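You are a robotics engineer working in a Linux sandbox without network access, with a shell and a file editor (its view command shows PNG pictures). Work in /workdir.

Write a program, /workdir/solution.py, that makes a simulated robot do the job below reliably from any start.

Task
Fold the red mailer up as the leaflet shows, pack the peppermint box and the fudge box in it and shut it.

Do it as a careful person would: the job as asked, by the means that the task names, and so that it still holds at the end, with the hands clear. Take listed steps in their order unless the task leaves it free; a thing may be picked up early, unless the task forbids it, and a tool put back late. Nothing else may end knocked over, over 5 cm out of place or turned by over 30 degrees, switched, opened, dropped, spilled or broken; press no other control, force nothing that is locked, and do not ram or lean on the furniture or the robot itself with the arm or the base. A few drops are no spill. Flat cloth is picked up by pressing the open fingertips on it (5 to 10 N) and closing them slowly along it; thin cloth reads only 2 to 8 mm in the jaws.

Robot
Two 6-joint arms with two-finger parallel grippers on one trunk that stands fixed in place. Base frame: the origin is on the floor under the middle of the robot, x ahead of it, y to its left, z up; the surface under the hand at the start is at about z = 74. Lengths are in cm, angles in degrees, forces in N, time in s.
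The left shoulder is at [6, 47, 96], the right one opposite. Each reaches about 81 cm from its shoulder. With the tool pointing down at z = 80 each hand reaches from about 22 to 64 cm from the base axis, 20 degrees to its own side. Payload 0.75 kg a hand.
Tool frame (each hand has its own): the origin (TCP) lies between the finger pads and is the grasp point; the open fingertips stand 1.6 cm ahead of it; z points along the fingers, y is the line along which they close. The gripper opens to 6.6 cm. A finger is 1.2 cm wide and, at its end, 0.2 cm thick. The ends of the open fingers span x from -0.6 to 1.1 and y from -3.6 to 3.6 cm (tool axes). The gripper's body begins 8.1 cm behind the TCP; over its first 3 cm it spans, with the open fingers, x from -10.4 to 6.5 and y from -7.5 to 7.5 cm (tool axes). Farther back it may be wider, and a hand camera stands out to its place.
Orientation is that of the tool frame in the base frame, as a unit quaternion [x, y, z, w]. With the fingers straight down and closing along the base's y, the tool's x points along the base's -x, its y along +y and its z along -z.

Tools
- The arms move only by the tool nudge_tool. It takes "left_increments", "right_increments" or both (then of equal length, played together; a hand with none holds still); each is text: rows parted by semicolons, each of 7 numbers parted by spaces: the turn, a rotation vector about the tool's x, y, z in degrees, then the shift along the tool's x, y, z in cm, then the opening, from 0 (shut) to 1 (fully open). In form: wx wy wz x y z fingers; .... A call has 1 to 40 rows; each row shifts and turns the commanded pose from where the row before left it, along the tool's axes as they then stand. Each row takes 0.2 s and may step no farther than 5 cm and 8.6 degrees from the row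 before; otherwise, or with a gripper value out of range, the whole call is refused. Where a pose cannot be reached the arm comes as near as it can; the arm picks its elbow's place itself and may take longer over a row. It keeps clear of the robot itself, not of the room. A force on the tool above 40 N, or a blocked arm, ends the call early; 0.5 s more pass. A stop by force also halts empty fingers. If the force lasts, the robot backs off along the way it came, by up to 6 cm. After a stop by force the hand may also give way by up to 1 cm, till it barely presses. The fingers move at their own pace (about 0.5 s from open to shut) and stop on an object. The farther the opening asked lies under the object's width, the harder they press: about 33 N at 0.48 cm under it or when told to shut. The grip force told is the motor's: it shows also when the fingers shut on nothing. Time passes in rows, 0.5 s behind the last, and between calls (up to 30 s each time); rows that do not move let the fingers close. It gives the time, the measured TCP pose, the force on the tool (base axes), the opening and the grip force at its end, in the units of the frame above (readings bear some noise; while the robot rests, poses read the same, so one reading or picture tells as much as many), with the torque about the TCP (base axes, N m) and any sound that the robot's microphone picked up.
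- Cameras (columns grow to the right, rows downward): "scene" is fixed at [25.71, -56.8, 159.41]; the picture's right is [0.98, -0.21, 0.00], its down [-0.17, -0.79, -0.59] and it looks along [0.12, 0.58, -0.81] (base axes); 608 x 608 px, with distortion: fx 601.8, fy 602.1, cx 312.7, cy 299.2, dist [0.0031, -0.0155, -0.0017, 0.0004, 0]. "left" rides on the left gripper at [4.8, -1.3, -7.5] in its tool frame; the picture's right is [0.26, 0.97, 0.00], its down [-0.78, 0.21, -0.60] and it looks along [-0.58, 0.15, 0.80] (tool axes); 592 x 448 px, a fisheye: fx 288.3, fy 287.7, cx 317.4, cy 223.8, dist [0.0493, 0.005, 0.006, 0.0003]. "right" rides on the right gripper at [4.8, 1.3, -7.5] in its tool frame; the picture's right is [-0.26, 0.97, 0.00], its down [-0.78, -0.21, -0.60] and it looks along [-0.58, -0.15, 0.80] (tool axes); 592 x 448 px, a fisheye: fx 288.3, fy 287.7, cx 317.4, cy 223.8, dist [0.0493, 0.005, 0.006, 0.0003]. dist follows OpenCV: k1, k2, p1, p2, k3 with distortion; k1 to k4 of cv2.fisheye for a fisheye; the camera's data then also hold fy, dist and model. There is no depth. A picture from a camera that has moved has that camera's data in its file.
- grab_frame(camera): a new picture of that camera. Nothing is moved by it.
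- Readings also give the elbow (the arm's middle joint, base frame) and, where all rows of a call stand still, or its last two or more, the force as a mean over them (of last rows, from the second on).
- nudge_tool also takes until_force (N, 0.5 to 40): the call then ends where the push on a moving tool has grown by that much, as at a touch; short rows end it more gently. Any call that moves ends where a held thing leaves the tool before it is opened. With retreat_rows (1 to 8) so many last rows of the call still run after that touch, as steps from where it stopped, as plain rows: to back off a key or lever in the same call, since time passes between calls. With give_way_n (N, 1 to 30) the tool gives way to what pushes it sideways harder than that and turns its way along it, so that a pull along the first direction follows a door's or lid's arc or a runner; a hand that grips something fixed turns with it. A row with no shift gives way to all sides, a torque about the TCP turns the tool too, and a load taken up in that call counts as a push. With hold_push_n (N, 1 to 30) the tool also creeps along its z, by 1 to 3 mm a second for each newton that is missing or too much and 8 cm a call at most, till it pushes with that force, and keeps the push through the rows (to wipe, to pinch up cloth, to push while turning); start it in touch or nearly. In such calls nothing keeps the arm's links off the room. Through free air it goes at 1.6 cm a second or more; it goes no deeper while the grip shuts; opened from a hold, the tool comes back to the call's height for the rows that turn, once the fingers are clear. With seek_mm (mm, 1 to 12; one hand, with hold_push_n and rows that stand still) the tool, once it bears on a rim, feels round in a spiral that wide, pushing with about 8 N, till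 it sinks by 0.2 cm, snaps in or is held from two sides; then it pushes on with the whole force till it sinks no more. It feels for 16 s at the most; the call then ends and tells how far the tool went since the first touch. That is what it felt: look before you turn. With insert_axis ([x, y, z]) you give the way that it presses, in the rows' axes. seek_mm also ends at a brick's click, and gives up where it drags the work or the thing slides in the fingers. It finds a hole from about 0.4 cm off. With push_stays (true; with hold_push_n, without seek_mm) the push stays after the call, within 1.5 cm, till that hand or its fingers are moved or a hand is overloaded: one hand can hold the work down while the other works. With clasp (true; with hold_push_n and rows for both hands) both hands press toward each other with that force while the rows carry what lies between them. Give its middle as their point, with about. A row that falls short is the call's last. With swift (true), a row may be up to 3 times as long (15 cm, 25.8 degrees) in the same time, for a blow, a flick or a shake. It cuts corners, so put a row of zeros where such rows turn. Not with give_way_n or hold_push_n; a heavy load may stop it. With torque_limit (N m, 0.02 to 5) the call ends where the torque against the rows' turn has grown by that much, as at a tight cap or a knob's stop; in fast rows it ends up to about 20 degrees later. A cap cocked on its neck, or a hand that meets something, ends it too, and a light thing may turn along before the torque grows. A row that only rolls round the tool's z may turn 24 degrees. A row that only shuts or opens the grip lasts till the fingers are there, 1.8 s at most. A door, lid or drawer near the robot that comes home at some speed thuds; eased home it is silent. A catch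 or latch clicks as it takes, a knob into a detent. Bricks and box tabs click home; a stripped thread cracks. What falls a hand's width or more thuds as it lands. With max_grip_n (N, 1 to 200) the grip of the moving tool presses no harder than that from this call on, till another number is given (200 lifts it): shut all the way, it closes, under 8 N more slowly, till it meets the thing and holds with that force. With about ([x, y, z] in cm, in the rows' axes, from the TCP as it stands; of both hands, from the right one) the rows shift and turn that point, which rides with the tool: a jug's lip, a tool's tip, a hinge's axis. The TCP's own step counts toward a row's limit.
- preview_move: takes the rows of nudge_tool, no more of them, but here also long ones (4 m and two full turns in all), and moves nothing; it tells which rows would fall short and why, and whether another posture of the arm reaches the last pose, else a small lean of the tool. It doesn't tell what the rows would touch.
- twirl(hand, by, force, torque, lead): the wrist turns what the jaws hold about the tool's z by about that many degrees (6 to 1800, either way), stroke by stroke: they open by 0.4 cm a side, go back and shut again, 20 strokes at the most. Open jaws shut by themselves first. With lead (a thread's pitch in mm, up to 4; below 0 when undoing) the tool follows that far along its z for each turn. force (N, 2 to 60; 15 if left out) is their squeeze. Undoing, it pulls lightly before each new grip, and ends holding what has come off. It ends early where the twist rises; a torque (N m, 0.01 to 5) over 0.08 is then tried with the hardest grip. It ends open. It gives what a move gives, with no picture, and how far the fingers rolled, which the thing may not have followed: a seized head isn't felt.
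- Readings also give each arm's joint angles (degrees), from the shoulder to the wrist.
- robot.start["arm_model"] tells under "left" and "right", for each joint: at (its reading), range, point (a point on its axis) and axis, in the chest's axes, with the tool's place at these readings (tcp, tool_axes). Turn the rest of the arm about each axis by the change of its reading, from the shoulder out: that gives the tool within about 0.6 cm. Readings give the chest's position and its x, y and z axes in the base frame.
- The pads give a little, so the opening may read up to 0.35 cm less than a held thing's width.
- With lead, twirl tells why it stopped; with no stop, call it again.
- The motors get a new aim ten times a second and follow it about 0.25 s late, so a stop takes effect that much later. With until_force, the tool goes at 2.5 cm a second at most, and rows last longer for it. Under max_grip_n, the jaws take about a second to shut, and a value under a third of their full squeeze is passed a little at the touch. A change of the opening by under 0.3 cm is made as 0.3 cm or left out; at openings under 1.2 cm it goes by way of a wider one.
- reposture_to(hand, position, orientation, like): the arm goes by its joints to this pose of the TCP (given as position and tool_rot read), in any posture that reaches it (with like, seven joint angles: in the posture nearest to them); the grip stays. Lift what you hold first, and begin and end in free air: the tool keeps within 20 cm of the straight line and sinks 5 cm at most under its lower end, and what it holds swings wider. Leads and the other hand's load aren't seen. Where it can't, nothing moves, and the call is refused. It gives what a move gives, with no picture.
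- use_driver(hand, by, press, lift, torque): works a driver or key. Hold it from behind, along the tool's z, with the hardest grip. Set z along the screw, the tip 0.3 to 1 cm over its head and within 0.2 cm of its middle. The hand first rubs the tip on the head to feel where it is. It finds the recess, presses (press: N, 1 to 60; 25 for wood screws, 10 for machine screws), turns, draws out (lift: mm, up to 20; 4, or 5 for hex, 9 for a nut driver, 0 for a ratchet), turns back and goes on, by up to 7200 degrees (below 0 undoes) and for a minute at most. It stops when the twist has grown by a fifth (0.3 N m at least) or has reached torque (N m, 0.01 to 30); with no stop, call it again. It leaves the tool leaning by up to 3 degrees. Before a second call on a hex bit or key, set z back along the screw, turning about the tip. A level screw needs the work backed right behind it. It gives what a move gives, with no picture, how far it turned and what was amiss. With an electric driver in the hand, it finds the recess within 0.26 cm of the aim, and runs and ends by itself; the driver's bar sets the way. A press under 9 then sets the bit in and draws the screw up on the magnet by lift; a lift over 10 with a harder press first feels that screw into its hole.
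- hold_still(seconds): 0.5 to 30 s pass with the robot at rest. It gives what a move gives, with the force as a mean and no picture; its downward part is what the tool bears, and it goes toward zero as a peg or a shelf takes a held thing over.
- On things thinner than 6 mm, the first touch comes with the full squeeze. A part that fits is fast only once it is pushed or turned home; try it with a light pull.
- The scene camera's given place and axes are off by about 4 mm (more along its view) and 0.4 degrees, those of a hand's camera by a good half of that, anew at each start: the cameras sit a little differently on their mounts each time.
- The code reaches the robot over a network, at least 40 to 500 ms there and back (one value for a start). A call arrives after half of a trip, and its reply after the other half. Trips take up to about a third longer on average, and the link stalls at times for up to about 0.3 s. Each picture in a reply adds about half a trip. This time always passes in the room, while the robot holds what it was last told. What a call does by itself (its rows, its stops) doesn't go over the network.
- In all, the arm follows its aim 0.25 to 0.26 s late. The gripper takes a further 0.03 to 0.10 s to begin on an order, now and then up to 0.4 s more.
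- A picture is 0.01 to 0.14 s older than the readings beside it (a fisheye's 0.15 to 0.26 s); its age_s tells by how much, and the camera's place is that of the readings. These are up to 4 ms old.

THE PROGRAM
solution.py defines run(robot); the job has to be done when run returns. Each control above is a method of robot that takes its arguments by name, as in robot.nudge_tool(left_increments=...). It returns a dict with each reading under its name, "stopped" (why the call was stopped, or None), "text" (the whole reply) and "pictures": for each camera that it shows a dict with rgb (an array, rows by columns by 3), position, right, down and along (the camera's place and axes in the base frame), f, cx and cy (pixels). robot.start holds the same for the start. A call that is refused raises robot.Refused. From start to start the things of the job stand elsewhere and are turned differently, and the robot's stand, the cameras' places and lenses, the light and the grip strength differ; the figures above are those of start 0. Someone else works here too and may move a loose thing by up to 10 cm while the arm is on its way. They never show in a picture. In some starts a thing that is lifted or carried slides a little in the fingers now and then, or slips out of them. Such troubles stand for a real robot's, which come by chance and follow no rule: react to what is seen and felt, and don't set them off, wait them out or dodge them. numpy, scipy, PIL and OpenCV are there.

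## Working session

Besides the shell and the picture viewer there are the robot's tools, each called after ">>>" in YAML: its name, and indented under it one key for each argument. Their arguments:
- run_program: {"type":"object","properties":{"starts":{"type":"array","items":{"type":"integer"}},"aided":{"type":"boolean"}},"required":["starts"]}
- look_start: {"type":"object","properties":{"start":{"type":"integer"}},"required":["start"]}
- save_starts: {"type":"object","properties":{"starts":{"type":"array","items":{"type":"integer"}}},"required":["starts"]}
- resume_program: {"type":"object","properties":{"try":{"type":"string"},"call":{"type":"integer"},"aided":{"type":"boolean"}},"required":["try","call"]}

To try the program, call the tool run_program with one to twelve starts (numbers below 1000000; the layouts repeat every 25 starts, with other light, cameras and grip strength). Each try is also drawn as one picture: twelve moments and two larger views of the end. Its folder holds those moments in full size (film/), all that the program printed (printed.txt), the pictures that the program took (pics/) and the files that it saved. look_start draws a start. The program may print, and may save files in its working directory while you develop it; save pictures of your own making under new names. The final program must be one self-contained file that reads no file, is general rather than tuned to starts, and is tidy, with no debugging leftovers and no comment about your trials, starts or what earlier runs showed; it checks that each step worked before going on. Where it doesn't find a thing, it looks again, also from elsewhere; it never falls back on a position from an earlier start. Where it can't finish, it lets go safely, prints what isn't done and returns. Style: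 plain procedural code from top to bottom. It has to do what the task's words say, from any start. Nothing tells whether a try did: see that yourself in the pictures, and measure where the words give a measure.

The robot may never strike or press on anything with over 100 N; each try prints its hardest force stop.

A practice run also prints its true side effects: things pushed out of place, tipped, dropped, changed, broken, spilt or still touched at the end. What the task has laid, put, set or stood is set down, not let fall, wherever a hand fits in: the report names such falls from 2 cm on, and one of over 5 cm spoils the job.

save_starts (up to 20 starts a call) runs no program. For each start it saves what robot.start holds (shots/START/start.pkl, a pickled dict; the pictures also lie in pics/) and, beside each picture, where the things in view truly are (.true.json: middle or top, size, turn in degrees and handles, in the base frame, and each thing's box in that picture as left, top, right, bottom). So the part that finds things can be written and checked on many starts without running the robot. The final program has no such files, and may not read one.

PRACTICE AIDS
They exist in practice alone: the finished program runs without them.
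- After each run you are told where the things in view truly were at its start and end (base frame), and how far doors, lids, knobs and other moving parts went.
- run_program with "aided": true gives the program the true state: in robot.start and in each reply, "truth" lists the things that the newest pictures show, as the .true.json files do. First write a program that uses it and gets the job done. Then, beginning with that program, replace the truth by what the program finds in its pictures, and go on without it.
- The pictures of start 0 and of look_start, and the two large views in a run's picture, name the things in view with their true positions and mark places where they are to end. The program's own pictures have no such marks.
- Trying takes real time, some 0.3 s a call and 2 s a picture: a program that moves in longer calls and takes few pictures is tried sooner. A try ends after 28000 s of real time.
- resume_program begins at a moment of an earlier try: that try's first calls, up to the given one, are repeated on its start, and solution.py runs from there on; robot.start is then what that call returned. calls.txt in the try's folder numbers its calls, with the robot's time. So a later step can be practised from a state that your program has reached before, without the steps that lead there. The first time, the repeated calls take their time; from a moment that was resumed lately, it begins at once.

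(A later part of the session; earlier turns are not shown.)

```bash
cd /workdir; cat src/a_kin.py src/b_move.py
```

```text
"""Folds the red mailer as its leaflet shows, packs the peppermint box and the fudge box in it and shuts it.

Lengths are in cm and forces in N. Crease angles and the leans of a hand are in degrees, other angles in radians.
The dict S holds what is known of the robot, the mailer and the sweets.
"""
import cv2
import numpy as np
from scipy.ndimage import map_coordinates
from scipy.spatial.transform import Rotation as Rot

A = np.array
RAD = np.pi / 180
UP = A([0., 0, 1])
HANDS = ('left', 'right')
SIDE = {'left': 1, 'right': -1}
S = {}


class Trouble(Exception):
    """A step could not be done."""


def tried(step, *args):
    """Runs a step; False if the step says so or runs into trouble."""
    try:
        return step(*args) is not False
    except Trouble as trouble:
        print('Hindered: %s.' % trouble)
        note('RETRY', step.__name__, trouble)
        return False


def other(hand):
    return HANDS[1 - HANDS.index(hand)]


# ---------------------------------------------------------------- arm geometry
UPPER, FORE, WRIST, BEND = 30.594, 30.0, 19.95, np.arctan2(6, 30)
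TIP, JAW = 1.6, 3.3


def unit(v):
    return A(v, float) / np.linalg.norm(v)


def rx(a):
    return A([[1, 0, 0], [0, np.cos(a), -np.sin(a)], [0, np.sin(a), np.cos(a)]])


def ry(a):
    return A([[np.cos(a), 0, np.sin(a)], [0, 1, 0], [-np.sin(a), 0, np.cos(a)]])


def rz(a):
    return A([[np.cos(a), -np.sin(a), 0], [np.sin(a), np.cos(a), 0], [0, 0, 1]])


def turn_of(R):
    return Rot.from_matrix(R).as_rotvec()


def turned(w):
    return Rot.from_rotvec(w).as_matrix()


def chain(hand, q):
    """TCP, tool axes, and a point and the axis of each joint."""
    s, shoulder = SIDE[hand], S['shoulder'][hand]
    R1 = rz(-s * q[0])
    elbow = shoulder + UPPER * (R1 @ ry(q[1] + BEND))[:, 2]
    R3 = R1 @ ry(q[1] + q[2])
    wrist = elbow + FORE * R3[:, 2]
    R4 = R3 @ rz(-s * q[3])
    R = R4 @ ry(q[4]) @ rz(-s * q[5])
    points = A([shoulder, shoulder, elbow, wrist, wrist, wrist])
    axes = A([[0, 0, -s], R1[:, 1], R1[:, 1], -s * R3[:, 2], R4[:, 1], -s * R[:, 2]])
    return wrist + WRIST * R[:, 2], R, points, axes


def jacobian(hand, q, point):
    points, axes = chain(hand, q)[2:]
    return np.vstack([np.cross(axes, point - points).T, axes.T])


def joints_for(hand, p, R):
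    """Joint angles for a TCP pose, elbow up and wrist bent forward; the arm is straight if it cannot reach."""
    s = SIDE[hand]
    w = p - WRIST * R[:, 2] - S['shoulder'][hand]
    d = np.clip(np.linalg.norm(w), 1, UPPER + FORE - 0.01)
    swing, slope = np.arctan2(w[1], w[0]), np.arctan2(np.hypot(w[0], w[1]), w[2])
    upper = slope - np.arccos((UPPER ** 2 + d * d - FORE ** 2) / (2 * UPPER * d))
    fore = slope + np.arccos((FORE ** 2 + d * d - UPPER ** 2) / (2 * FORE * d))
    W = (rz(swing) @ ry(fore)).T @ R
    return A([-s * swing, upper - BEND, fore - upper + BEND, -s * np.arctan2(W[1, 2], W[0, 2]),
              np.arccos(np.clip(W[2, 2], -1, 1)), -s * np.arctan2(W[2, 1], -W[2, 0])])


# ---------------------------------------------------------------- moving
# A stance is (point between the fingertips, tool axes, opening, push) in the mailer's frame:
# origin under the middle of its floor, u toward the lid, v to the left, z up.
STIFFNESS = A([280, 430, 700, 90, 180, 50]) / RAD
LOWEST, HIGHEST = A([-170, -100, 20, -170, 7, -170]) * RAD, A([170, 68, 172, 170, 122, 170]) * RAD
LAG_UP = A([0.2, 0.7, 0.5, 0.2, 0.25, 0.2]) * RAD
LAG_DOWN = A([-0.2, -1.15, -0.55, -0.3, -0.28, -0.15]) * RAD
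DOWN = np.diag([-1., 1, -1])


def read_pose(hand):
    r = S['reading']
    return A(r[hand + '_position'], float), Rot.from_quat(r[hand + '_tool_rot']).as_matrix()


def read_joints(hand):
    return joints_for(hand, *read_pose(hand))


def width(hand):
    return S['reading'][hand + '_width']


def set_up(robot):
    start = robot.start
    S.update(robot=robot, reading=dict(start), origin=A([0., 0, 74]), axes=np.eye(3), shoulder={}, arm={},
             scene_shift=np.zeros(6), fold=dict.fromkeys(PANELS, 0), sweets={}, clicks=0)
    for hand in HANDS:
        S['shoulder'][hand] = A(start['arm_model'][hand]['point'][1]) + np.round(start['chest position'], 1)
        S['arm'][hand] = dict(offset=np.zeros(6), mount=np.zeros(6), up=LAG_UP.copy(), down=LAG_DOWN.copy(),
                              opening=1.0)
    take_readings_as_aim()


def take_readings_as_aim():
    for hand in HANDS:
        S['arm'][hand].update(sent=read_pose(hand), aim=read_joints(hand), driven=read_joints(hand), way=np.zeros(6),
                              push=np.zeros(3))


def stance_of(hand, q):
    arm = S['arm'][hand]
    p, R = chain(hand, q + arm['offset'])[:2]
    return S['axes'].T @ (p + TIP * R[:, 2] - S['origin']), S['axes'].T @ R, arm['opening'], arm['push']


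def where(hand):
    return stance_of(hand, read_joints(hand))


def aimed(hand):
    return stance_of(hand, S['arm'][hand]['aim'])


def motor_angles(hand, p, R):
    R = S['axes'] @ R
    q = joints_for(hand, S['origin'] + S['axes'] @ p - TIP * R[:, 2], R) - S['arm'][hand]['offset']
    if np.any(q < LOWEST) or np.any(q > HIGHEST):
        note('posture', np.round(q / RAD))
        raise Trouble('the %s arm cannot take the posture needed' % hand)
    return q


def row_to(hand, q, opening, push):
    """The row that takes the joints to q, led by their friction and by the wanted push."""
    arm = S['arm'][hand]
    p, R = chain(hand, q)[:2]
    bend = jacobian(hand, q, p + TIP * R[:, 2])[:3].T @ (S['axes'] @ push) / STIFFNESS
    arm['way'] = np.clip(arm['way'] + (q + bend - arm['driven']) / (0.06 * RAD), -1, 1)
    lead = arm['down'] + (arm['up'] - arm['down']) * (arm['way'] + 1) / 2
    p, R = chain(hand, q + lead + bend)[:2]
    p0, R0 = arm['sent']
    w, d = turn_of(R0.T @ R), R0.T @ (p - p0)
    w, d = w / max(1, np.linalg.norm(w) / (8.4 * RAD)), d / max(1, np.linalg.norm(d) / 4.9)
    arm.update(sent=(p0 + R0 @ d, R0 @ turned(w)), aim=q, driven=q + bend, opening=opening, push=push)
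    return ' '.join('%.4f' % x for x in (*w / RAD, *d, np.clip(opening, 0, 1)))


def heed(reply):
    """Keeps a reply's readings and counts the clicks heard."""
    S['reading'].update(reply)
    S['clicks'] += (reply.get('heard') or '').count('click')
    note_heard(reply)
    return reply


def wait(seconds):
    heed(S['robot'].hold_still(seconds=seconds))


def send(rows, **options):
    """Plays rows. False if the arm fell short or a held thing left it; being blocked is trouble."""
    for first in range(0, max(map(len, rows.values())), 40):
        increments = {hand + '_increments': ';'.join(rows[hand][first:first + 40]) for hand in rows}
        reply = heed(S['robot'].nudge_tool(**increments, **options))
        note_call(reply, rows)
        if reply['stopped'] or 'out of reach' in reply['text']:
            take_readings_as_aim()
            if reply['stopped'] and 'left the tool' not in reply['stopped']:
                raise Trouble('an arm was blocked')
            return False
    return True


def between(hand, a, b, t):
    """Joint angles part of the way from a to b: the wrist turns evenly while the fingertips go straight."""
    point = (1 - t) * stance_of(hand, a)[0] + t * stance_of(hand, b)[0]
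    q = a + t * (b - a)
    for _ in range(3):
        tip = stance_of(hand, q)[0]
        q[:3] += np.linalg.solve(jacobian(hand, q, S['origin'] + S['axes'] @ tip)[:3, :3], S['axes'] @ (point - tip))
    return q


def move_together(paths, step=2.5, squeeze=None):
    """Takes each hand through its list of stances, all of one length, by at most step cm a row."""
    angles = {hand: [S['arm'][hand]['aim']] + [motor_angles(hand, *st[:2]) for st in paths[hand]] for hand in paths}
    paths = {hand: [aimed(hand)] + paths[hand] for hand in paths}
    rows = {hand: [] for hand in paths}
    for leg in range(max(map(len, paths.values())) - 1):
        n = int(np.ceil(max(max(np.linalg.norm(paths[hand][leg + 1][0] - paths[hand][leg][0]) / step, 0.5,
                                np.linalg.norm(angles[hand][leg + 1] - angles[hand][leg]) / (5.5 * RAD))
                            for hand in paths) - 1e-6))
        for hand in paths:
            a, b = paths[hand][leg:leg + 2]
            for t in np.arange(1, n + 1) / n:
                q = between(hand, *angles[hand][leg:leg + 2], t)
                rows[hand].append(row_to(hand, q, a[2] + t * (b[2] - a[2]), a[3] + t * (b[3] - a[3])))
    return send(rows, **({} if squeeze is None else {'max_grip_n': squeeze}))


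def move(hand, *path, **options):
    return move_together({hand: list(path)}, **options)


def settle(*hands, tries=0):
    """In free air: relearns each joint's lag and, so many times, closes what is left of the way."""
    for attempt in range(tries + 1):
        rows = {}
        for hand in hands:
            arm, q = S['arm'][hand], read_joints(hand)
            miss = arm['aim'] - q
            lag = joints_for(hand, *arm['sent']) - q
            clipped = (lag < LAG_DOWN - 1.2 * RAD) | (lag > LAG_UP + 1.2 * RAD)
            if clipped.any():
                lag = np.where(clipped, np.clip(lag, arm['down'], arm['up']), lag)
                arm['sent'] = chain(hand, q + lag)[:2]
            for key, sign in (('up', 1), ('down', -1)):
                arm[key] = arm[key] + (sign * arm['way'] > 0.99) * 0.8 * np.clip(lag - arm[key], -0.01, 0.01)
            if np.linalg.norm(where(hand)[0] - aimed(hand)[0]) > 0.08 and attempt < tries:
                arm['way'] = np.where(np.abs(miss) > 0.04 * RAD, np.sign(miss), arm['way'] * 0.9)
                rows[hand] = [row_to(hand, arm['aim'], arm['opening'], arm['push'])]
        if not rows:
            return
        send(rows)


# ---------------------------------------------------------------- stances
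def tool(z, y):
    """Tool axes with the fingers along z, closing as nearly along y as can be."""
    z = unit(z)
    y = unit(A(y) - z * (A(y) @ z))
    return np.stack([np.cross(y, z), y, z], 1)


def leaning(hand, lean, swing=0, roll=0):
    """Tool axes leaning in from the hand's own side, swung forward about z and rolled about the fingers."""
    s = SIDE[hand]
    return rz(s * swing * RAD) @ rx(-s * lean * RAD) @ DOWN @ rz(-s * roll * RAD)


def stance(point, R, opening=0.0, finger=0, push=(0, 0, 0)):
    """The stance that has the tip of one finger (+1, -1 along the tool's y; 0: between them) at point."""
    return A(point, float) - finger * JAW * opening * R[:, 1], R, opening, A(push, float)


def from_base(point, R, opening):
    """The stance for a point given by the base's x and y and the height over the table."""
    return stance(S['axes'].T @ (A(point) - [*S['origin'][:2], 0]), S['axes'].T @ R, opening)


def shifted(st, by, push=(0, 0, 0), opening=None):
    return st[0] + by, st[1], st[2] if opening is None else opening, A(push, float)


def drawn_back(st, by, opening=None):
    return shifted(st, -by * st[1][:, 2], opening=opening)


def pivoted(st, pivot, R):
    return pivot + R @ (st[0] - pivot), R @ st[1], st[2], st[3]


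def pressing(hand, force):
    """The stance that stays where the hand is and presses down."""
    return (*where(hand)[:3], -force * UP)
```

```bash
cd /workdir; cat src/e_hold.py src/h_run.py; cat src/g_shut.py
```

```text
# ---------------------------------------------------------------- holding and shifting the mailer
def set_grip(hand, opening, squeeze=200):
    return move(hand, shifted(aimed(hand), 0, opening=opening), squeeze=squeeze)


def pinches(hand, layers):
    """Whether one layer of card, or a double one, is between the shut fingers."""
    return 0.08 < width(hand) < 0.45 if layers == 1 else 0.5 < width(hand) < 1.1


def pinch(hand, grip, layers, opening=0.8):
    """Comes at a grip along the fingers and shuts them; tells whether the card is in them."""
    move(hand, drawn_back(grip, 4, opening), drawn_back(grip, 0, opening), step=1.2)
    settle(hand, tries=1)
    move(hand, grip, squeeze=200)
    state('pinched')
    return pinches(hand, layers)


def back_off(hand, by, opening=0.8):
    set_grip(hand, opening)
    move(hand, drawn_back(aimed(hand), by), step=1.2)


def withdraw(*hands):
    """Lets go and leaves the mailer, wherever a step broke off."""
    for hand in hands:
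        tried(back_off, hand, 6, np.clip(width(hand) / (2 * JAW) + 0.2, 0.7, 1))
        here = aimed(hand)
        tried(move, hand, shifted(here, [0, SIDE[hand] * 2, max(14 - here[0][2], 0)], opening=1))


def stand_by(*hands):
    """Raises the hands and takes them to their own sides."""
    move_together({hand: [shifted(aimed(hand), max(16 - aimed(hand)[0][2], 0) * UP, opening=1),
                          from_base((28, SIDE[hand] * 35, 20), DOWN, 1)] for hand in hands}, step=3.5, squeeze=200)


def press_down(stances, force):
    """Sets shut fingertips down on their points from above and keeps them pressed there."""
    for height, step in ((1.2, 2.5), (0.45, 0.3), (-0.1, 0.1)):
        move_together({hand: [shifted(st, height * UP)] for hand, st in stances.items()}, step=step)
    move_together({hand: [pressing(hand, force)] for hand in stances}, step=0.05)


def set_down(hand, force):
    """Lowers what is held until the table bears it."""
    for _ in range(3):
        move(hand, pressing(hand, force), step=0.1)


def lift_off(*hands, by=3):
    move_together({hand: [shifted(where(hand), 0), shifted(where(hand), UP)] for hand in hands}, step=0.5)
    move_together({hand: [shifted(aimed(hand), (by - 1) * UP)] for hand in hands})


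def hold_down(hand, u, v, lean):
    st = stance([u, v, CARD + 0.1], leaning(hand, lean, 0, 90))
    move(hand, shifted(st, 8 * UP))
    press_down({hand: st}, 8)


def carried(st, place):
    """A stance as it will be when the mailer has been taken to a place (x, y, angle)."""
    R = S['axes'].T @ rz(place[2])
    return S['axes'].T @ (A([*place[:2], S['origin'][2]]) - S['origin']) + R @ st[0], R @ st[1], st[2], R @ st[3]


def drag(goal):
    """Slides the flat mailer toward a place under two fingertips."""
    u, v = (8.5, 12.3) if S['fold']['left back ear'] + S['fold']['right back ear'] < 10 else (2, 12.5)
    press_down({hand: stance([u, SIDE[hand] * v, CARD + 0.05], S['axes'].T @ leaning(hand, 25)) for hand in HANDS}, 7)
    places = np.linspace(mailer_place(), goal, 6)[1:]
    move_together({hand: [(carried(aimed(hand), place)[0], *aimed(hand)[1:]) for place in places] for hand in HANDS},
                  step=0.8)
    lift_off(*HANDS)
    place_mailer(*goal)


def is_at(place, slack):
    return np.all(np.abs(mailer_place() - place) < slack * A([0.8, 1.2, 2.5 * RAD]))


def drag_to(place, slack):
    for attempt in range(6):
        if is_at(place, slack + attempt / 3):
            return
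        if not tried(drag, place):
            withdraw(*HANDS)
        locate(HANDS, OVER_BLANK)
    raise Trouble('the mailer does not slide')


def wall_grip(hand, u, z, lean, opening=0.0):
    """The stance that pinches a double side wall, leaning back and with its bulky side away from the lid."""
    return stance([u, SIDE[hand] * EAR, z], ry(-lean * RAD) @ leaning(hand, 0, 0, 180), opening)


def take_wall(hand, u=-1.2, z=4, lean=34):
    grip = wall_grip(hand, u, z, lean)
    for attempt in range(3):
        move(hand, drawn_back(grip, 7, 0.6))
        if tried(pinch, hand, grip, 2, 0.6):
            return
        withdraw(hand)
        locate([hand], OVER_CORNER)
    raise Trouble('the %s side wall cannot be taken' % hand)


def carry_to(hand, place):
    """Takes the mailer, held by a wall, to another place just above the table; tells whether it is still held."""
    path = [carried(shifted(aimed(hand), 0.4 * UP), key) for key in np.linspace(mailer_place(), place, 6)]
    move(hand, *path, shifted(path[-1], -0.4 * UP), step=0.7)
    place_mailer(*place)
    return pinches(hand, 2)


def fetch(hand, viewpoint, place, slack):
    """Makes sure that the folded mailer stands at a place, and leaves the hand at a viewpoint."""
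    for attempt in range(4):
        locate([hand], viewpoint, ('lid',))
        if is_at(place, slack + attempt / 2):
            return
        take_wall(hand)
        tried(carry_to, hand, place)
        back_off(hand, 8)
    raise Trouble('the mailer cannot be brought within reach')


# ---------------------------------------------------------------- the job
STEPS = (('finding the mailer', survey),
         ('making room', clear_room),
         ('laying the blank out', lay_out),
         ('folding the left back ear', fold_back_ear, 'left'),
         ('folding the right back ear', fold_back_ear, 'right'),
         ('raising the front wall', fold_front_wall),
         ('raising the back wall', stand_back_wall, 'left'),
         ('locking the right side wall', fold_side, 'right', keep_back_wall),
         ('folding the left front ear', hand_over, 'right'),
         ('locking the left side wall', fold_side, 'left', keep_side_wall),
         ('setting the mailer out', set_out_for_packing, 'right'),
         ('packing the peppermint box', pack, 'peppermint box', CARD),
         ('packing the fudge box', pack, 'fudge box', CARD + SWEETS['peppermint box'][0][2]),
         ('folding the flap', fold_flap, 'left'),
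         ('folding the wings', fold_wings, 'left'),
         ('shutting the lid', shut, 'left'))


def let_go():
    """Sets down a box that is still held, lets go of the mailer and takes the hands clear."""
    for hand in HANDS:
        for name in SWEETS:
            if aimed(hand)[2] == 0 and holds(hand, name):
                tried(take_back, hand, name)
    withdraw(*HANDS)
    tried(stand_by, *HANDS)


def run(robot):
    set_up(robot)
    for number, (_, step, *args) in enumerate(STEPS):
        try:
            step(*args)
        except (Trouble, robot.Refused) as trouble:
            let_go()
            print('Stopped: %s. Not done: %s.' % (trouble, ', '.join(left[0] for left in STEPS[number:])))
            return
    tried(stand_by, *HANDS)
    print('The mailer is folded, packed and shut.')
# ---------------------------------------------------------------- the flap and the wings
# The flap is left short of square, so that its spring holds it against the front wall and keeps the lid down.
FLAP_BENT = 68


def push_front_wall(hand):
    """Pushes the front wall upright, so that it will bear on the flap."""
    s = SIDE[hand]
    before = stance((-8, s * 3.5, 4.5), leaning(hand, 25, 0, 90), 0.75, -s)
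    move(hand, shifted(before, [-0.5, s * 4, 8]), before)
    settle(hand, tries=1)
    move(hand, shifted(before, [2.1, 0, 0]), step=0.3)
    state('front pushed')
    move(hand, before, shifted(before, [0, s * 4, 8]))
    S['fold']['front'] = 90


def flap_grip(hand, angle):
    """The stance that pinches the tuck flap from the side."""
    s = SIDE[hand]
    R = tool((-np.sin(25 * RAD), -s * np.cos(25 * RAD), 0), (0, 0, s))
    return riding('flap', stance((26, s * 6.4, CARD / 2), R), flap=angle, lid=0)


def overfold_flap(hand):
    start = S['fold']['flap']
    if not pinch(hand, flap_grip(hand, start), 1):
        return False
    move(hand, *[flap_grip(hand, angle) for angle in np.linspace(start, 125, 22)[1:]], step=0.5)
    state('turned')
    wait(15)
    held = pinches(hand, 1)
    move(hand, *[flap_grip(hand, angle) for angle in np.linspace(125, FLAP_BENT, 9)[1:]], step=0.5)
    return held


def fold_flap(hand):
    """While the other hand holds the mailer: squares the front wall, and bends the flap till it stays bent."""
    take_wall(other(hand))
    push_front_wall(hand)
    move(hand, stance((-2, SIDE[hand] * 20, 20), leaning(hand, 40), 1))
    for attempt in range(4):
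        move(hand, drawn_back(flap_grip(hand, S['fold']['flap']), 9, 1))
        check(hand, ('lid', 'flap'), angles_of('flap', 0, 20, 35, 50, FLAP_BENT))
        if S['fold']['lid'] + S['fold']['flap'] > FLAP_BENT - 11:
            return
        if tried(overfold_flap, hand):
            S['fold']['flap'] = FLAP_BENT
        back_off(hand, 8, 0.6)
    raise Trouble('the flap does not fold')


def on_lid(hand, v):
    return on_panel('lid', (17.4, SIDE[hand] * v, CARD / 2))


def round_wing(hand, *points):
    """Stances with one fingertip at some points before the upright lid and the other finger behind it."""
    s = SIDE[hand]
    return [stance(on_lid(hand, v) + [u, 0, 0], leaning(hand, 58, 0, 90), 0.9, s) for u, v in points]


def hold_lid(hand):
    grip = stance(on_lid(hand, 6.8), leaning(hand, 58, 0, 90))
    for attempt in range(3):
        move(hand, shifted(drawn_back(grip, 13, 1), [-3, 0, 0]), drawn_back(grip, 11, 0.8))
        if tried(pinch, hand, grip, 1):
            return
        note('RETRY lid')
        back_off(hand, 11)
        locate([hand], BESIDE, ('lid', 'flap'))
    raise Trouble('the lid cannot be taken')


def clamp_wing(hand):
    s = SIDE[hand]
    path = round_wing(hand, (2.9, 12.8), (0.2, 12.8), (-2.5, 12.2), (-4, 10), (-4.1, 7.5), (-3.2, 5.6))
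    for attempt in range(3):
        move(hand, shifted(path[2], [0, s * 9, 4]), shifted(path[0], [0, s * 6, 3]))
        settle(hand)
        if tried(sweep_and_clamp, hand, path, on_lid(hand, 5.2) - [0.25, 0, 0]):
            return
        note('RETRY wing')
        back_off(hand, 10)
    raise Trouble('the %s wing does not fold' % hand)


def leave_wing(hand):
    move(hand, *round_wing(hand, (-2, 6), (-3, 7.3), (-3.3, 9), (-3.3, 10.5)), step=0.6)
    move(hand, shifted(aimed(hand), [0, SIDE[hand] * 8, 4]))
    S['fold'][hand + ' wing'] = 100


def fold_wings(hand):
    """Each wing is folded while the other hand steadies the lid."""
    helper = other(hand)
    back_off(helper, 8)
    move(helper, shifted(aimed(helper), [0, SIDE[helper] * 8, 2]))
    hold_lid(helper)
    clamp_wing(hand)
    back_off(helper, 10, 0.9)
    clamp_wing(helper)
    leave_wing(hand)
    leave_wing(helper)


# ---------------------------------------------------------------- shutting
SHUTTING_PLACE = A([37.6, 0, 0])
HIGH_BESIDE = -4, 18, 22, 30


def ridge_grip(hand, lid, flap=112, gap=3.5, press=0):
    """The stance with the front fingertip on the flap and the rear one behind the lid, either side of their crease."""
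    R = ry(-max(lid - 25, -15) * RAD) @ leaning(hand, 25, 0, -90)
    point = on_panel('flap', (26.2, SIDE[hand] * 1.5, -0.1), lid=lid, flap=flap)
    return stance(point, R, gap / (2 * JAW), -SIDE[hand], -press * UP)


def tuck_in(hand):
    """Squeezes lid and flap together at their crease, swings the flap in behind the front wall and lets it go."""
    s, lid = SIDE[hand], max(S['fold']['lid'], 0)
    first = ridge_grip(hand, lid, S['fold']['flap'], 5.6)
    move(hand, viewing(hand, *HIGH_BESIDE), shifted(first, [-3, s * 3, 6]), shifted(first, 3 * UP))
    move(hand, first, ridge_grip(hand, lid + 2, 95, 5), ridge_grip(hand, lid + 6, 105, 4.4, 2), step=0.5)
    move(hand, ridge_grip(hand, lid + 10, 110, 3.9, 3), step=0.3)
    swing = [shifted(ridge_grip(hand, angle), 0, -4 * UP, 0) for angle in np.linspace(lid + 10, 69, 17)]
    move(hand, swing[0], squeeze=10)
    state('squeezed')
    if not (1.8 < width(hand) < 4.2 and move(hand, *swing[1:], step=0.4)):
        return False
    state('swung')
    point, R = where(hand)[:2]
    rear = point + s * width(hand) / 2 * R[:, 1]
    S['arm'][hand]['opening'] = width(hand) / (2 * JAW)

    def rear_finger(z, lean, opening, push):
        return stance([*rear[:2], z], ry(-lean * RAD) @ leaning(hand, 25, 0, -90), opening, s, -push * UP)
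    move(hand, *[rear_finger(rear[2], *key, 2) for key in ((34, 0.58), (22, 0.7), (10, 0.8))], step=0.3, squeeze=200)
    state('opened')
    move(hand, rear_finger(6.7, 10, 0.8, 2), rear_finger(6.5, 10, 0.8, 8), step=0.2)
    state('pressed')
    wait(30)
    lift_off(hand, by=8)


def press_lid(hand):
    """Presses a nearly shut lid home."""
    st = stance((-3.5, 0, 6.6), leaning(hand, 20))
    move(hand, shifted(st, 7 * UP))
    move(hand, shifted(st, 2.5 * UP))
    move(hand, st, step=0.25)
    move(hand, pressing(hand, 10), step=0.05)
    wait(30)
    lift_off(hand, by=8)


def shut(hand):
    """Tucks the flap in and presses the lid down, until the lid is seen to stay shut."""
    S['fold'].update(front=90, back=90)
    ajar = [{'lid': lid, 'flap': FLAP_BENT if lid < 60 else 90} for lid in (*range(0, 60, 6), *range(63, 91, 3))]
    for attempt in range(6):
        locate(HANDS, BESIDE, ('lid',), ajar)
        state('lid seen %.0f' % S['fold']['lid'])
        if S['fold']['lid'] > 87:
            return
        if S['fold']['lid'] < 25 and not is_at(SHUTTING_PLACE, 1):
            stand_by(other(hand))
            fetch(hand, BESIDE, SHUTTING_PLACE, 1)
            locate(HANDS, BESIDE, ('lid',), ajar)
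        if not tried(tuck_in if S['fold']['lid'] < 58 else press_lid, hand):
            withdraw(hand)
        move(hand, viewing(hand, *HIGH_BESIDE))
    raise Trouble('the lid does not stay shut')
```

```bash
cd /workdir; ls runs | tail -20; ls runs/075_start104 runs/076_start104 | head -60; head -5 runs/075_start104/calls.txt | cut -c1-300; sed -n '/== back done/,$p' runs/076_start104/log.txt | cut -c1-220
```

```text
072_start8
073_start24
074_start15
074_start18
074_start21
075_start100
075_start101
075_start102
075_start103
075_start104
075_start105
075_start106
075_start107
075_start108
075_start109
075_start110
075_start111
076_start104
076_start106
076_start109
runs/075_start104:
calls.txt
film
film.png
pics
printed.txt
solution.py

runs/076_start104:
calls.txt
calls_log.txt
ck_127.1.pkl
ck_167.3.pkl
ck_270.3.pkl
ck_341.6.pkl
ck_41.2.pkl
ck_525.8.pkl
ck_614.8.pkl
ck_732.1.pkl
film
film.png
log.txt
pics
printed.txt
solution.py
v_fit_131.pkl
v_fit_148.pkl
v_fit_164.pkl
v_fit_199.pkl
v_fit_267.pkl
v_fit_338.pkl
v_fit_531.pkl
v_fit_551.pkl
v_fit_591.pkl
v_fit_610.pkl
v_fit_619.pkl
v_fit_655.pkl
v_fit_703.pkl
v_fit_729.pkl
v_survey_36.pkl
1 2.9 s nudge_tool
2 4.0 s hold_still
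3 4.0 s grab_frame
4 4.2 s grab_frame
5 7.5 s nudge_tool
== back done, call 298, t=615 M(-0.3,-0.1,0.2,y0,t0) B=90 F=84 lbe=89 lfe=-10 rfe=104 |l 2.8,9.6,3.9 e-0.1,0.1,0.2 f12 w0.19 |r -5.0,-15.3,13.2 e-0.1,-0.2,0.2 f12 
ODD 299 {'stops so far': '2, the hardest at 40 N'}
fit 0.92 [36.2  1.  12.8] M(-0.3,-0.1,y0) F=87/84 B=88/90
seen (0, 0, 0) M(-0.3,-0.1,0.1,y0,t0) B=90 F=84 lbe=89 lfe=-10 rbe=90 rfe=104 |l 2.8,9.6,3.8 e-0.1,0.1,0.2 f12 w0.19 |r -6.1,-13.2,15.7 e-0.1,-0.1,-0.3 f8 
back seen [36.3  1.  12.6] M(-0.3,-0.1,y0) F=87/84 B=89/90
ODD 305 {'stops so far': '2, the hardest at 40 N'}
ODD 306 {'stops so far': '2, the hardest at 40 N'}
ODD 307 {'stops so far': '2, the hardest at 40 N'}
ODD 308 {'stops so far': '2, the hardest at 40 N'}
under M(-0.2,0.1,0.9,y1,t4) B=89 lbe=88 lfe=-10 lo=4 rfe=104 ri=2 ro=4 rt=2 |l 2.8,10.1,3.9 e-0.0,0.3,-0.0 f12 w0.19 |r -2.2,-19.6,3.4 e-0.2,0.0,-0.2 f12 
ODD 310 {'stops so far': '2, the hardest at 40 N'}
ODD 311 {'stops so far': '2, the hardest at 40 N'}
pushed M(0.1,-0.5,0.3,y0,t1) B=89 lbe=90 lfe=-10 rfe=104 ri=12 ro=90 rt=16 |l 3.2,9.2,3.9 e0.4,-0.3,0.3 f10 w0.19 |r -2.3,-6.5,11.6 e-0.1,-0.2,-0.2 f17 
ODD 314 {'stops so far': '2, the hardest at 40 N'}
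ODD 315 {'stops so far': '2, the hardest at 40 N'}
ODD 316 {'stops so far': '2, the hardest at 40 N'}
fit 0.80 [36.6  0.8 11.8] M(-0.3,-0.2,y0) F=87/84 B=88/90
seen (48, 5, 3) M(-0.3,-0.2,0.1,y0,t0) B=90 F=84 lbe=91 lfe=-10 ri=1 rt=5 |l 2.8,9.4,3.9 e0.4,-0.4,0.2 f5 w0.19 |r -6.0,-12.9,16.0 e0.0,-0.1,0.0 f6 
back seen [36.6  0.8 11.5] M(-0.4,-0.3,y0) F=87/84 B=89/90
ODD 322 {'stops so far': '2, the hardest at 40 N'}
ODD 323 {'stops so far': '2, the hardest at 40 N'}
ODD 324 {'stops so far': '2, the hardest at 40 N'}
ODD 325 {'stops so far': '2, the hardest at 40 N'}
ODD 326 {'stops so far': '2, the hardest at 40 N'}
rolled M(-0.5,-0.2,0.1,y-1,t0) B=90 lbe=92 lfe=-10 rbe=95 rfe=93 ri=61 ro=90 rt=93 |l 2.7,9.4,3.9 e0.4,-0.4,0.2 f4 w0.19 |r 0.1,-10.1,1.7 e0.1,0.2,0.2 f9 
ODD 328 {'stops so far': '2, the hardest at 40 N'}
ODD 329 {'stops so far': '2, the hardest at 40 N'}
ODD 330 {'stops so far': '2, the hardest at 40 N'}
ODD 331 {'stops so far': '2, the hardest at 40 N'}
ODD 332 {'stops so far': '2, the hardest at 40 N'}
drawn M(-0.2,-0.1,0.1,y0,t0) B=90 F=85 lbe=92 lfe=-10 rbe=90 rfe=90 ri=101 ro=90 rt=72 |l 2.8,9.5,3.9 e0.4,-0.3,0.2 f5 w0.19 |r 0.3,-9.3,1.2 e0.3,-0.1,-0.0 f14 w1.57 
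ODD 334 {'stops so far': '2, the hardest at 40 N'}
pinched g9 M(-0.2,-0.2,0.1,y0,t0) B=90 F=85 lbe=92 lfe=-10 rbe=90 rfe=90 ri=109 ro=90 rt=71 |l 2.8,9.5,3.9 e0.4,-0.3,0.2 f5 w0.19 |r 0.2,-9.6,1.2 e0.2,-0.1,0.0 f9 w0.90 
HEARD 337 click, click
ODD 337 {'stops so far': '2, the hardest at 40 N'}
stroked 2 M(-0.2,-0.2,0.1,y0,t0) B=90 F=88 lbe=92 lfe=-10 rbe=90 rfe=90 ri=100 ro=90 rt=80 |l 2.8,9.5,3.9 e0.4,-0.3,0.2 f4 w0.19 |r 0.2,-9.6,1.1 e-0.0,-0.0,-0.1 f17 w0.90 
ODD 340 {'stops so far': '2, the hardest at 40 N'}
ODD 341 {'stops so far': '2, the hardest at 40 N'}
ODD 342 {'stops so far': '2, the hardest at 40 N'}
released M(-0.1,-0.2,0.1,y0,t0) B=90 lbe=91 lfe=-10 rbe=90 rfe=90 ri=99 ro=90 rt=80 |l 2.8,9.4,3.9 e0.4,-0.3,0.2 f4 w0.19 |r 0.4,-9.9,8.5 e0.1,-0.2,-0.5 f9 
ODD 344 {'stops so far': '2, the hardest at 40 N'}
fit 0.83 [36.7  0.7 12.6] M(-0.3,-0.1,y-1) F=87/88 B=88/90
seen (90, 88, 92) M(-0.3,-0.1,0.1,y-1,t0) B=90 F=88 lbe=91 lfe=-10 rfe=90 rt=80 |l 2.8,9.5,3.9 e0.4,-0.4,0.2 f5 w0.19 |r -6.3,-13.0,15.9 e0.1,-0.3,-0.1 f15 
ODD 348 {'stops so far': '2, the hardest at 40 N'}
ODD 349 {'stops so far': '2, the hardest at 40 N'}
ODD 350 {'stops so far': '2, the hardest at 40 N'}
ODD 351 {'stops so far': '2, the hardest at 40 N'}
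ODD 352 {'stops so far': '2, the hardest at 40 N'}
ODD 353 {'stops so far': '2, the hardest at 40 N'}
pressed 2 M(-0.3,-0.1,0.1,y0,t0) B=90 lbe=90 lfe=-10 rbe=90 rfe=90 ri=96 ro=90 rt=83 |l 2.8,9.5,3.9 e0.4,-0.4,0.2 f4 w0.19 |r -1.1,-9.5,6.8 e0.0,-0.1,-0.0 f13 
ODD 355 {'stops so far': '2, the hardest at 40 N'}
pressed 2 M(-0.3,-0.1,0.1,y0,t0) B=90 lbe=90 lfe=-10 rbe=90 rfe=90 ri=95 ro=90 rt=84 |l 2.8,9.5,3.9 e0.4,-0.4,0.2 f3 w0.19 |r -1.1,-9.5,6.8 e0.0,0.0,0.0 f20 
ODD 357 {'stops so far': '2, the hardest at 40 N'}
pressed 2 M(-0.3,-0.1,0.1,y-1,t0) B=90 lbe=90 lfe=-10 rbe=90 rfe=90 ri=93 ro=90 rt=86 |l 2.8,9.5,3.9 e0.4,-0.4,0.2 f4 w0.19 |r -1.1,-9.5,6.7 e-0.0,-0.0,-0.0 f22 
ODD 360 {'stops so far': '2, the hardest at 40 N'}
ODD 361 {'stops so far': '2, the hardest at 40 N'}
ODD 362 {'stops so far': '2, the hardest at 40 N'}
fit 0.84 [36.7  0.6 12.7] M(-0.3,-0.0,y-1) F=87/88 B=88/90
seen (90, 88, 92) M(-0.3,-0.0,0.1,y-1,t0) B=90 F=88 lbe=90 lfe=-10 rfe=90 rt=90 |l 2.8,9.6,3.9 e0.4,-0.4,0.2 f3 w0.19 |r -6.3,-12.8,16.0 e-0.3,0.0,-0.0 f15 
== side1 done, call 368, t=732 M(-0.3,-0.0,0.1,y-1,t0) B=90 F=88 lbe=90 lfe=-10 rfe=90 rt=90 |l 2.8,9.6,3.9 e0.4,-0.4,0.2 f4 w0.19 |r -6.4,-12.9,16.0 e-0.4,0.0,-0.0 f12 
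```

```bash
cd /workdir; ls runs/075_start104/pics | wc -l; ls runs/075_start104/pics | head -20; cat runs/075_start104/printed.txt; grep -n "" runs/075_start104/calls.txt | sed -n '225,300p' | cut -d: -f2 | tr '\n' ';'; echo; sed -n '298,345p' runs/076_start104/calls.txt | tr '\n' ';'
```

```text
130
000_left.json
000_left.png
000_right.json
000_right.png
000_scene.json
000_scene.png
003_left.json
003_left.png
004_right.json
004_right.png
008_left.json
008_left.png
009_right.json
009_right.png
012_left.json
012_left.png
013_right.json
013_right.png
017_left.json
017_left.png
Hindered: the right arm cannot take the posture needed.
Hindered: the right arm cannot take the posture needed.
Stopped: the right side wall does not lock. Not done: locking the right side wall, folding the left front ear, locking the left side wall, setting the mailer out, packing the peppermint box, packing the fudge box, folding the flap, folding the wings, shutting the lid.
225 539.6 s hold_still;226 539.7 s grab_frame;227 545.1 s nudge_tool;228 546.3 s nudge_tool;229 547.1 s nudge_tool;230 549.9 s nudge_tool;231 551.1 s nudge_tool;232 559.0 s nudge_tool;233 562.5 s hold_still;234 568.1 s nudge_tool;235 569.5 s nudge_tool;236 573.3 s nudge_tool;237 574.4 s hold_still;238 574.5 s grab_frame;239 575.9 s hold_still;240 576.0 s grab_frame;241 577.5 s nudge_tool;242 585.6 s nudge_tool;243 586.4 s nudge_tool;244 594.4 s nudge_tool;245 596.8 s nudge_tool;246 598.2 s nudge_tool;247 599.2 s nudge_tool;248 600.2 s nudge_tool;249 601.7 s nudge_tool;250 603.0 s nudge_tool;251 604.0 s nudge_tool;252 605.6 s hold_still;253 606.4 s nudge_tool;254 607.5 s hold_still;255 608.7 s nudge_tool;256 609.8 s hold_still;257 611.8 s nudge_tool;258 612.9 s hold_still;259 613.6 s nudge_tool;260 614.9 s nudge_tool;261 617.3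 s nudge_tool;262 624.8 s nudge_tool;263 625.8 s hold_still;264 625.9 s grab_frame;265 627.4 s hold_still;266 627.4 s grab_frame;267 628.7 s nudge_tool;268 637.0 s nudge_tool;269 637.8 s nudge_tool;270 641.6 s nudge_tool;271 647.6 s nudge_tool;272 649.3 s nudge_tool;273 650.6 s nudge_tool;274 651.9 s nudge_tool;275 653.1 s nudge_tool;276 654.5 s nudge_tool;277 655.5 s nudge_tool;278 657.0 s hold_still;279 659.0 s nudge_tool;280 660.1 s hold_still;281 662.3 s nudge_tool;282 663.4 s hold_still;283 664.2 s nudge_tool;284 665.1 s nudge_tool;285 667.5 s nudge_tool;286 675.2 s nudge_tool;287 676.2 s hold_still;288 676.3 s grab_frame;289 677.9 s hold_still;290 677.9 s grab_frame;291 679.9 s nudge_tool;292 681.9 s nudge_tool;293 686.3 s nudge_tool;294 687.4 s hold_still;295 687.4 s grab_frame;296 690.2 s nudge_tool;297 691.0 s nudge_tool;298 691.8 s nudge_tool;299 699.8 s nudge_tool;300 715.4 s hold_still;
298 614.8 s hold_still;299 617.8 s nudge_tool;300 618.9 s hold_still;301 619.0 s grab_frame;302 619.5 s grab_frame;303 620.6 s hold_still;304 620.7 s grab_frame;305 626.0 s nudge_tool;306 627.2 s nudge_tool;307 627.9 s nudge_tool;308 630.8 s nudge_tool;309 630.8 s grab_frame;310 632.1 s nudge_tool;311 639.9 s nudge_tool;312 640.0 s grab_frame;313 643.6 s hold_still;314 649.0 s nudge_tool;315 650.4 s nudge_tool;316 654.2 s nudge_tool;317 655.3 s hold_still;318 655.4 s grab_frame;319 656.0 s grab_frame;320 657.1 s hold_still;321 657.2 s grab_frame;322 665.9 s nudge_tool;323 666.7 s nudge_tool;324 667.5 s nudge_tool;325 675.5 s nudge_tool;326 677.9 s nudge_tool;327 678.0 s grab_frame;328 679.4 s nudge_tool;329 680.4 s nudge_tool;330 681.8 s nudge_tool;331 683.3 s nudge_tool;332 684.1 s nudge_tool;333 684.1 s grab_frame;334 685.7 s nudge_tool;335 687.3 s hold_still;336 687.4 s grab_frame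;337 689.2 s nudge_tool;338 690.3 s hold_still;339 690.4 s grab_frame;340 691.2 s nudge_tool;341 692.2 s nudge_tool;342 694.4 s nudge_tool;343 694.5 s grab_frame;344 701.9 s nudge_tool;345 703.0 s hold_still;
```

```bash
cd /workdir; cat src/c_see.py | sed -n '1,330p'
```

```text
# ---------------------------------------------------------------- the mailer's shape
CARD = 0.3
FLOOR, EAR, SIDE_WALL, WING = 5.65, 9.49, 9.82, 8.7


def both_halves(points):
    return points + [(u, -v) for u, v in points[::-1]]


def panel_table():
    """For each panel of the flat blank: its parent, a point of its crease, its outward direction, its outline."""
    table = {'floor': (None, (FLOOR, 0), (-1, 0), both_halves([(-FLOOR, SIDE_WALL), (FLOOR, SIDE_WALL)])),
             'front': ('floor', (-FLOOR, 0), (-1, 0), both_halves([(-11.97, 9.7), (-FLOOR, 9.7)])),
             'back': ('floor', (FLOOR, 0), (1, 0), both_halves([(FLOOR, 9.7), (11.96, 9.7)])),
             'lid': ('back', (11.96, 0), (1, 0), both_halves([(11.96, 8.9), (23, 8.9)])),
             'flap': ('lid', (23, 0), (1, 0),
                      both_halves([(23, 8.36), (26.75, 8.35), (27.56, 7.99), (28.48, 7.18), (28.8, 6.37)]))}
    ear = [(5.95, EAR), (5.95, 14.4), (6.3, 14.87), (10.17, 14.87), (11.57, 12.45), (11.76, 9.81), (11.76, EAR)]
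    wing = [(12.1, WING), (12.34, 9.82), (12.95, 11), (13.94, 12.2), (16.82, 14.25), (20.44, 14.23), (22.41, WING)]
    for hand, s in SIDE.items():
        for name, parent, crease, outline in (
                ('front ear', 'front', EAR, [(-u, v) for u, v in ear]), ('back ear', 'back', EAR, ear),
                ('wing', 'lid', WING, wing),
                ('outer', 'floor', SIDE_WALL, [(-5.84, SIDE_WALL), (-5.81, 16.13), (5.81, 16.13), (5.84, SIDE_WALL)]),
                ('top', hand + ' outer', 16.13, [(-5.42, 16.13), (-5.4, 16.8), (5.4, 16.8), (5.42, 16.13)]),
                ('inner', hand + ' top', 16.8, [(-5.38, 16.8), (-5.12, 23.07), (5.12, 23.07), (5.38, 16.8)])):
            table[hand + ' ' + name] = parent, (0, s * crease), (0, s), [(u, s * v) for u, v in outline]
    return table


def rim_of(outline):
    """Points round a panel's two faces, and the rim's direction at each."""
    points, ways = [], []
    for a, b in zip(A(outline), np.roll(outline, -1, 0)):
        n = int(np.linalg.norm(b - a) / 0.5) + 1
        points += [a + (b - a) * i / n for i in range(n)]
        ways += [unit(b - a) * (0 < i < n and n > 2) for i in range(n)]
    return (A([[*p, z] for z in (0, CARD) for p in points]), A([[*w, 0] for z in (0, CARD) for w in ways]))


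PANELS = panel_table()
RIMS = {name: rim_of(PANELS[name][3]) for name in PANELS}


def panel_frames(fold):
    """Turn and shift of each panel from its place in the flat blank, for crease angles in degrees."""
    frames = {None: (np.eye(3), np.zeros(3))}
    for name, (parent, crease, outward, _) in PANELS.items():
        R0, t0 = frames[parent]
        R, pivot = turned(A([outward[1], -outward[0], 0]) * fold.get(name, 0) * RAD), A([*crease, CARD / 2])
        frames[name] = R0 @ R, t0 + R0 @ (pivot - R @ pivot)
    return frames


def on_panel(name, point, **changed):
    """Where a point of the flat blank is, with the creases as known or as changed."""
    R, t = panel_frames({**S['fold'], **changed})[name]
    return R @ A(point, float) + t


def riding(name, st, **changed):
    """A stance given on the flat blank, carried along with a panel."""
    R, t = panel_frames({**S['fold'], **changed})[name]
    return R @ st[0] + t, R @ st[1], st[2], R @ st[3]


def rim_points(fold):
    frames = panel_frames(fold)
    return (np.vstack([points @ frames[name][0].T + frames[name][1] for name, (points, _) in RIMS.items()]),
            np.vstack([ways @ frames[name][0].T for name, (_, ways) in RIMS.items()]))


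def place_mailer(x, y, angle):
    S['origin'], S['axes'] = A([x, y, S['origin'][2]]), rz(angle)


def mailer_place():
    return A([*S['origin'][:2], np.arctan2(S['axes'][1, 0], S['axes'][0, 0])])


# ---------------------------------------------------------------- seeing
def pixels(cam, q):
    """Picture places of points given in the camera's axes."""
    d = cam['dist']
    if cam['model'] == 'fisheye':
        r = np.hypot(q[..., 0], q[..., 1]) + 1e-9
        a = np.arctan2(r, q[..., 2])
        b = np.minimum(a, 1.5) ** 2
        k = a * (1 + b * (d[0] + b * (d[1] + b * (d[2] + b * d[3])))) / r
        x, y = q[..., 0] * k, q[..., 1] * k
    else:
        x, y = q[..., 0] / q[..., 2], q[..., 1] / q[..., 2]
        r2 = np.minimum(x * x + y * y, 2)
        k = 1 + d[0] * r2 + d[1] * r2 ** 2 + d[4] * r2 ** 3
        x, y = x * k + 2 * d[2] * x * y + d[3] * (r2 + 2 * x * x), y * k + d[2] * (r2 + 2 * y * y) + 2 * d[3] * x * y
    return np.stack([cam['f'] * x + cam['cx'], cam['fy'] * y + cam['cy']], -1)


def camera_pose(view):
    """Where the camera truly was, in the base frame, by the calibration so far."""
    p = A(view['position'], float)
    R = Rot.from_matrix(np.stack([view['right'], view['down'], view['along']], 1)).as_matrix()
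    if view['name'] == 'scene':
        shift = S['scene_shift']
        return p + shift[:3], turned(shift[3:]) @ R
    arm = S['arm'][view['name']]
    p0, R0 = chain(view['name'], view['q'])[:2]
    p1, R1 = chain(view['name'], view['q'] + arm['offset'])[:2]
    p, R = p1 + R1 @ R0.T @ (p - p0), R1 @ R0.T @ R
    return p + R @ arm['mount'][:3], R @ turned(arm['mount'][3:])


def camera_at_mailer(view):
    p, R = camera_pose(view)
    return S['axes'].T @ (p - S['origin']), S['axes'].T @ R


def prepared(picture, name):
    """The picture with maps of what is red and of what is too light to be the robot."""
    view = dict(picture, name=name, q=None if name == 'scene' else read_joints(name))
    rgb = view['rgb'].astype(np.float32)
    view['red'] = cv2.GaussianBlur((rgb[..., 0] - np.maximum(rgb[..., 1], 0.9 * rgb[..., 2])) / (rgb[..., 0] + 25),
                                   (0, 0), 0.7)
    grey, card = rgb.mean(2), view['red'] > 0.35
    view['light'] = (grey > 0.75 * (np.median(grey[card]) if card.any() else 70)).astype(np.float32)
    view['votes'] = np.where(view['red'] > 0.33, 1, -view['light'] * (view['red'] < 0.25))
    return view


def look(*names):
    """Takes a picture with each camera once the arms are at rest."""
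    wait(0.5)
    return [prepared(heed(S['robot'].grab_frame(camera=name))['pictures'][name], name) for name in names]


def sample(image, uv):
    return map_coordinates(image, [uv[..., 1], uv[..., 0]], order=1, mode='constant', cval=np.nan)


def find_blank(views):
    """Slides the flat blank's shape over a plan of what is red; returns how well it fits."""
    cell = 0.5
    X, Y = np.meshgrid(np.arange(-10, 90, cell), np.arange(-60, 60, cell), indexing='ij')
    table = np.stack([X, Y, np.full(X.shape, S['origin'][2] + CARD)], -1)
    votes = np.zeros(X.shape, np.float32)
    for view in views:
        p, R = camera_pose(view)
        q = (table - p) @ R
        votes += (q[..., 2] > 1) * np.nan_to_num(sample(view['votes'], pixels(view, q)))
    votes = np.clip(votes, -1, 1)
    best = (-np.inf,)
    for angle in np.arange(-180, 180, 3) * RAD:
        shape = np.zeros((133, 133), np.float32)
        for panel in PANELS.values():
            cv2.fillPoly(shape, [np.round((panel[3] @ rz(angle)[:2, :2].T)[:, ::-1] / cell + 66).astype(np.int32)], 1)
        shape = 2 * shape - cv2.dilate(shape, np.ones((9, 9)))
        score = cv2.matchTemplate(votes, shape, cv2.TM_CCORR) / np.abs(shape).sum()
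        i, j = np.unravel_index(score.argmax(), score.shape)
        best = max(best, (score[i, j], X[i + 66, 0], Y[0, j + 66], angle))
    place_mailer(*best[1:])
    return best[0]


def drawn(view, uv):
    """The mailer's shape in the picture, from the picture places of its rim points."""
    mask, first = np.zeros(view['red'].shape, np.uint8), 0
    for points, _ in RIMS.values():
        under, over = np.round(uv[first:first + len(points)] * 16).astype(np.int32).reshape(2, -1, 2)
        first += len(points)
        for shape in ([under], [over], [under, over]):
            cv2.fillPoly(mask, shape, 1, shift=4)
    return mask.astype(np.float32)


def red_edges(view, p, R, reach):
    """Rim points that stand against the background, where red ends near each, and the edge's normal."""
    points, ways = rim_points(S['fold'])
    uv = pixels(view, (points - p) @ R)
    mask = drawn(view, uv)
    along = pixels(view, (points + 0.05 * ways - p) @ R) - uv
    n = along[:, ::-1] * [1, -1] / (np.linalg.norm(along, axis=1)[:, None] + 1e-9)
    n *= np.sign(sample(mask, uv - 2 * n) - sample(mask, uv + 2 * n))[:, None]
    n = np.nan_to_num(n)
    chosen = np.flatnonzero((sample(mask, uv + 1.5 * n) < 0.3) & (sample(mask, uv + 5 * n) < 0.1)
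                            & (sample(mask, uv - 4 * n) > 0.9))
    uv, n = uv[chosen], n[chosen]
    s = np.arange(-reach - 3, reach + 3.01, 0.5)
    lines = uv[:, None] + s[None, :, None] * n[:, None]
    red, light = sample(view['red'], lines), np.nan_to_num(sample(view['light'], lines))
    drop = np.nan_to_num(red[:, :-8] - red[:, 8:]) * (light[:, 8:] > 0.5) * (np.nan_to_num(red[:, :-8]) > 0.3)
    i, j = np.arange(len(uv)), np.argmax(drop * (1 - 0.3 * np.abs(s[4:-4]) / (reach + 3)), 1)
    near = red[i[:, None], np.clip(j[:, None] + np.arange(-1, 10), 0, len(s) - 1)]
    share = np.clip((near - near[:, -1:]) / (near[:, :1] - near[:, -1:] + 1e-9), 0, 1)
    offset = s[j + 4] - 2.75 + 0.5 * share.sum(1)
    found = (drop[i, j] > 0.2) & np.isfinite(offset)
    return chosen[found], (uv + np.nan_to_num(offset)[:, None] * n)[found], n[found]


def edge_misses(view, p, R, points):
    chosen, uv, n = view['edges']
    return ((pixels(view, (points[chosen] - p) @ R) - uv) * n).sum(1)


def robust_fit(misses, x, spread, scale, rounds=4):
    """Gauss-Newton on misses(x), blind to misses far over scale, with x held near 0 by its spread."""
    prior = np.diag(1 / A(spread) ** 2)
    for _ in range(rounds):
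        r = misses(x)
        J = np.stack([(misses(x + 1e-5 * e) - r) / 1e-5 for e in np.eye(len(x))], 1)
        w = 1 / (1 + (r / scale) ** 2) / scale ** 2
        x = x - np.linalg.solve(J.T @ (J * w[:, None]) + prior, J.T @ (w * r) + prior @ x)
    return x


def match_blank(view):
    """Fits the camera's pose to the flat blank and keeps the edges that agree; False if too few do."""
    p, R = camera_at_mailer(view)
    points, x = rim_points(S['fold'])[0], np.zeros(6)

    def misses(x):
        return edge_misses(view, p + x[:3], turned(x[3:]) @ R, points)
    for reach in (36, 30, 20, 12, 8, 5, 3, 3):
        view['edges'] = red_edges(view, p + x[:3], turned(x[3:]) @ R, reach)
        if len(view['edges'][0]) < 30:
            return False
        x = robust_fit(misses, x, [1.5, 1.5, 1, 0.06, 0.06, 0.06], reach / 4)
    close = np.abs(misses(x)) < 0.8
    view['edges'] = [column[close] for column in view['edges']]
    return close.sum() >= 70 and close.mean() > 0.7


def calibrate(views):
    """Fits joint offsets, camera mounts and the blank's place; returns how many views then agree."""
    place, points = mailer_place(), rim_points(S['fold'])[0]

    def misses(x):
        for i, hand in enumerate(HANDS):
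            S['arm'][hand].update(offset=x[12 * i:12 * i + 6], mount=x[12 * i + 6:12 * i + 12])
        S['scene_shift'] = x[24:30]
        place_mailer(*(place + x[30:]))
        return [edge_misses(view, *camera_at_mailer(view), points) for view in views]
    arm = [0.7 * RAD] * 3 + [2 * RAD] * 3 + [0.2] * 3 + [0.2 * RAD] * 3
    spread = arm + arm + [0.6] * 3 + [0.4 * RAD] * 3 + [5, 5, 0.2]
    x = np.zeros(len(spread))
    for scale in (20, 5, 1.5):
        x = robust_fit(lambda x: np.concatenate(misses(x)), x, A(spread) / 4, scale, rounds=2)
    note('calibrated', A([np.median(np.abs(each)) for each in misses(x)]))
    return sum(np.median(np.abs(each)) < 1 for each in misses(x))


def overlap(views, fold):
    """How much red, less background, the mailer's shape covers with these crease angles."""
    points, score = rim_points(fold)[0], 0
    for view in views:
        p, R = camera_at_mailer(view)
        score += (drawn(view, pixels(view, (points - p) @ R)) * view['votes']).sum()
    return score


def scan(views, *choices):
    """From each list of dicts of crease angles, takes on the one that suits the pictures best."""
    for options in choices:
        S['fold'].update(max(options, key=lambda option: overlap(views, {**S['fold'], **option})))


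def fit_widely(views):
    """Tries the mailer's shape at places all round the known one and takes the best."""
    def score(place):
        place_mailer(*place)
        return overlap(views, S['fold'])
    shifts = np.arange(-10, 11, 2.5)
    places = [mailer_place() + [x, y, angle * RAD] for x in shifts for y in shifts for angle in (-16, 0, 16)]
    place_mailer(*max(places, key=score))


def fit_roughly(views):
    """Shifts and turns the mailer step by step while its shape covers more red."""
    place = mailer_place()

    def score(x):
        place_mailer(*(place + x * [1, 1, 3 * RAD]))
        return overlap(views, S['fold']) - 12 * x @ x
    x = np.zeros(3)
    best = score(x)
    for size in (2, 1, 0.5, 0.25):
        for _ in range(8):
            before = best
            for change in np.vstack([np.eye(3), -np.eye(3)]) * size:
                value = score(x + change)
                if value > best:
                    best, x = value, x + change
            if best == before:
                break
    score(x)


def fit_mailer(views, creases=()):
    """Fits the mailer's place and the named creases to the pictures; tells for each edge whether it agrees."""
    place, fold = mailer_place(), dict(S['fold'])
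    cameras = [camera_pose(view) for view in views]

    def misses(x):
        place_mailer(*(place + x[:3]))
        S['fold'].update({name: fold[name] + change / RAD for name, change in zip(creases, x[3:])})
        points = rim_points(S['fold'])[0] @ S['axes'].T + S['origin']
        return np.concatenate([edge_misses(view, *camera, points) for view, camera in zip(views, cameras)])
    x = np.zeros(3 + len(creases))
    for reach in (24, 16, 10, 6, 4, 3):
        for view in views:
            view['edges'] = red_edges(view, *camera_at_mailer(view), reach)
        x = robust_fit(misses, x, [0.4, 0.4, 0.03] + [0.06] * len(creases), max(reach / 4, 1.2), rounds=3)
        close = np.abs(misses(x)) < 2
    return close
```

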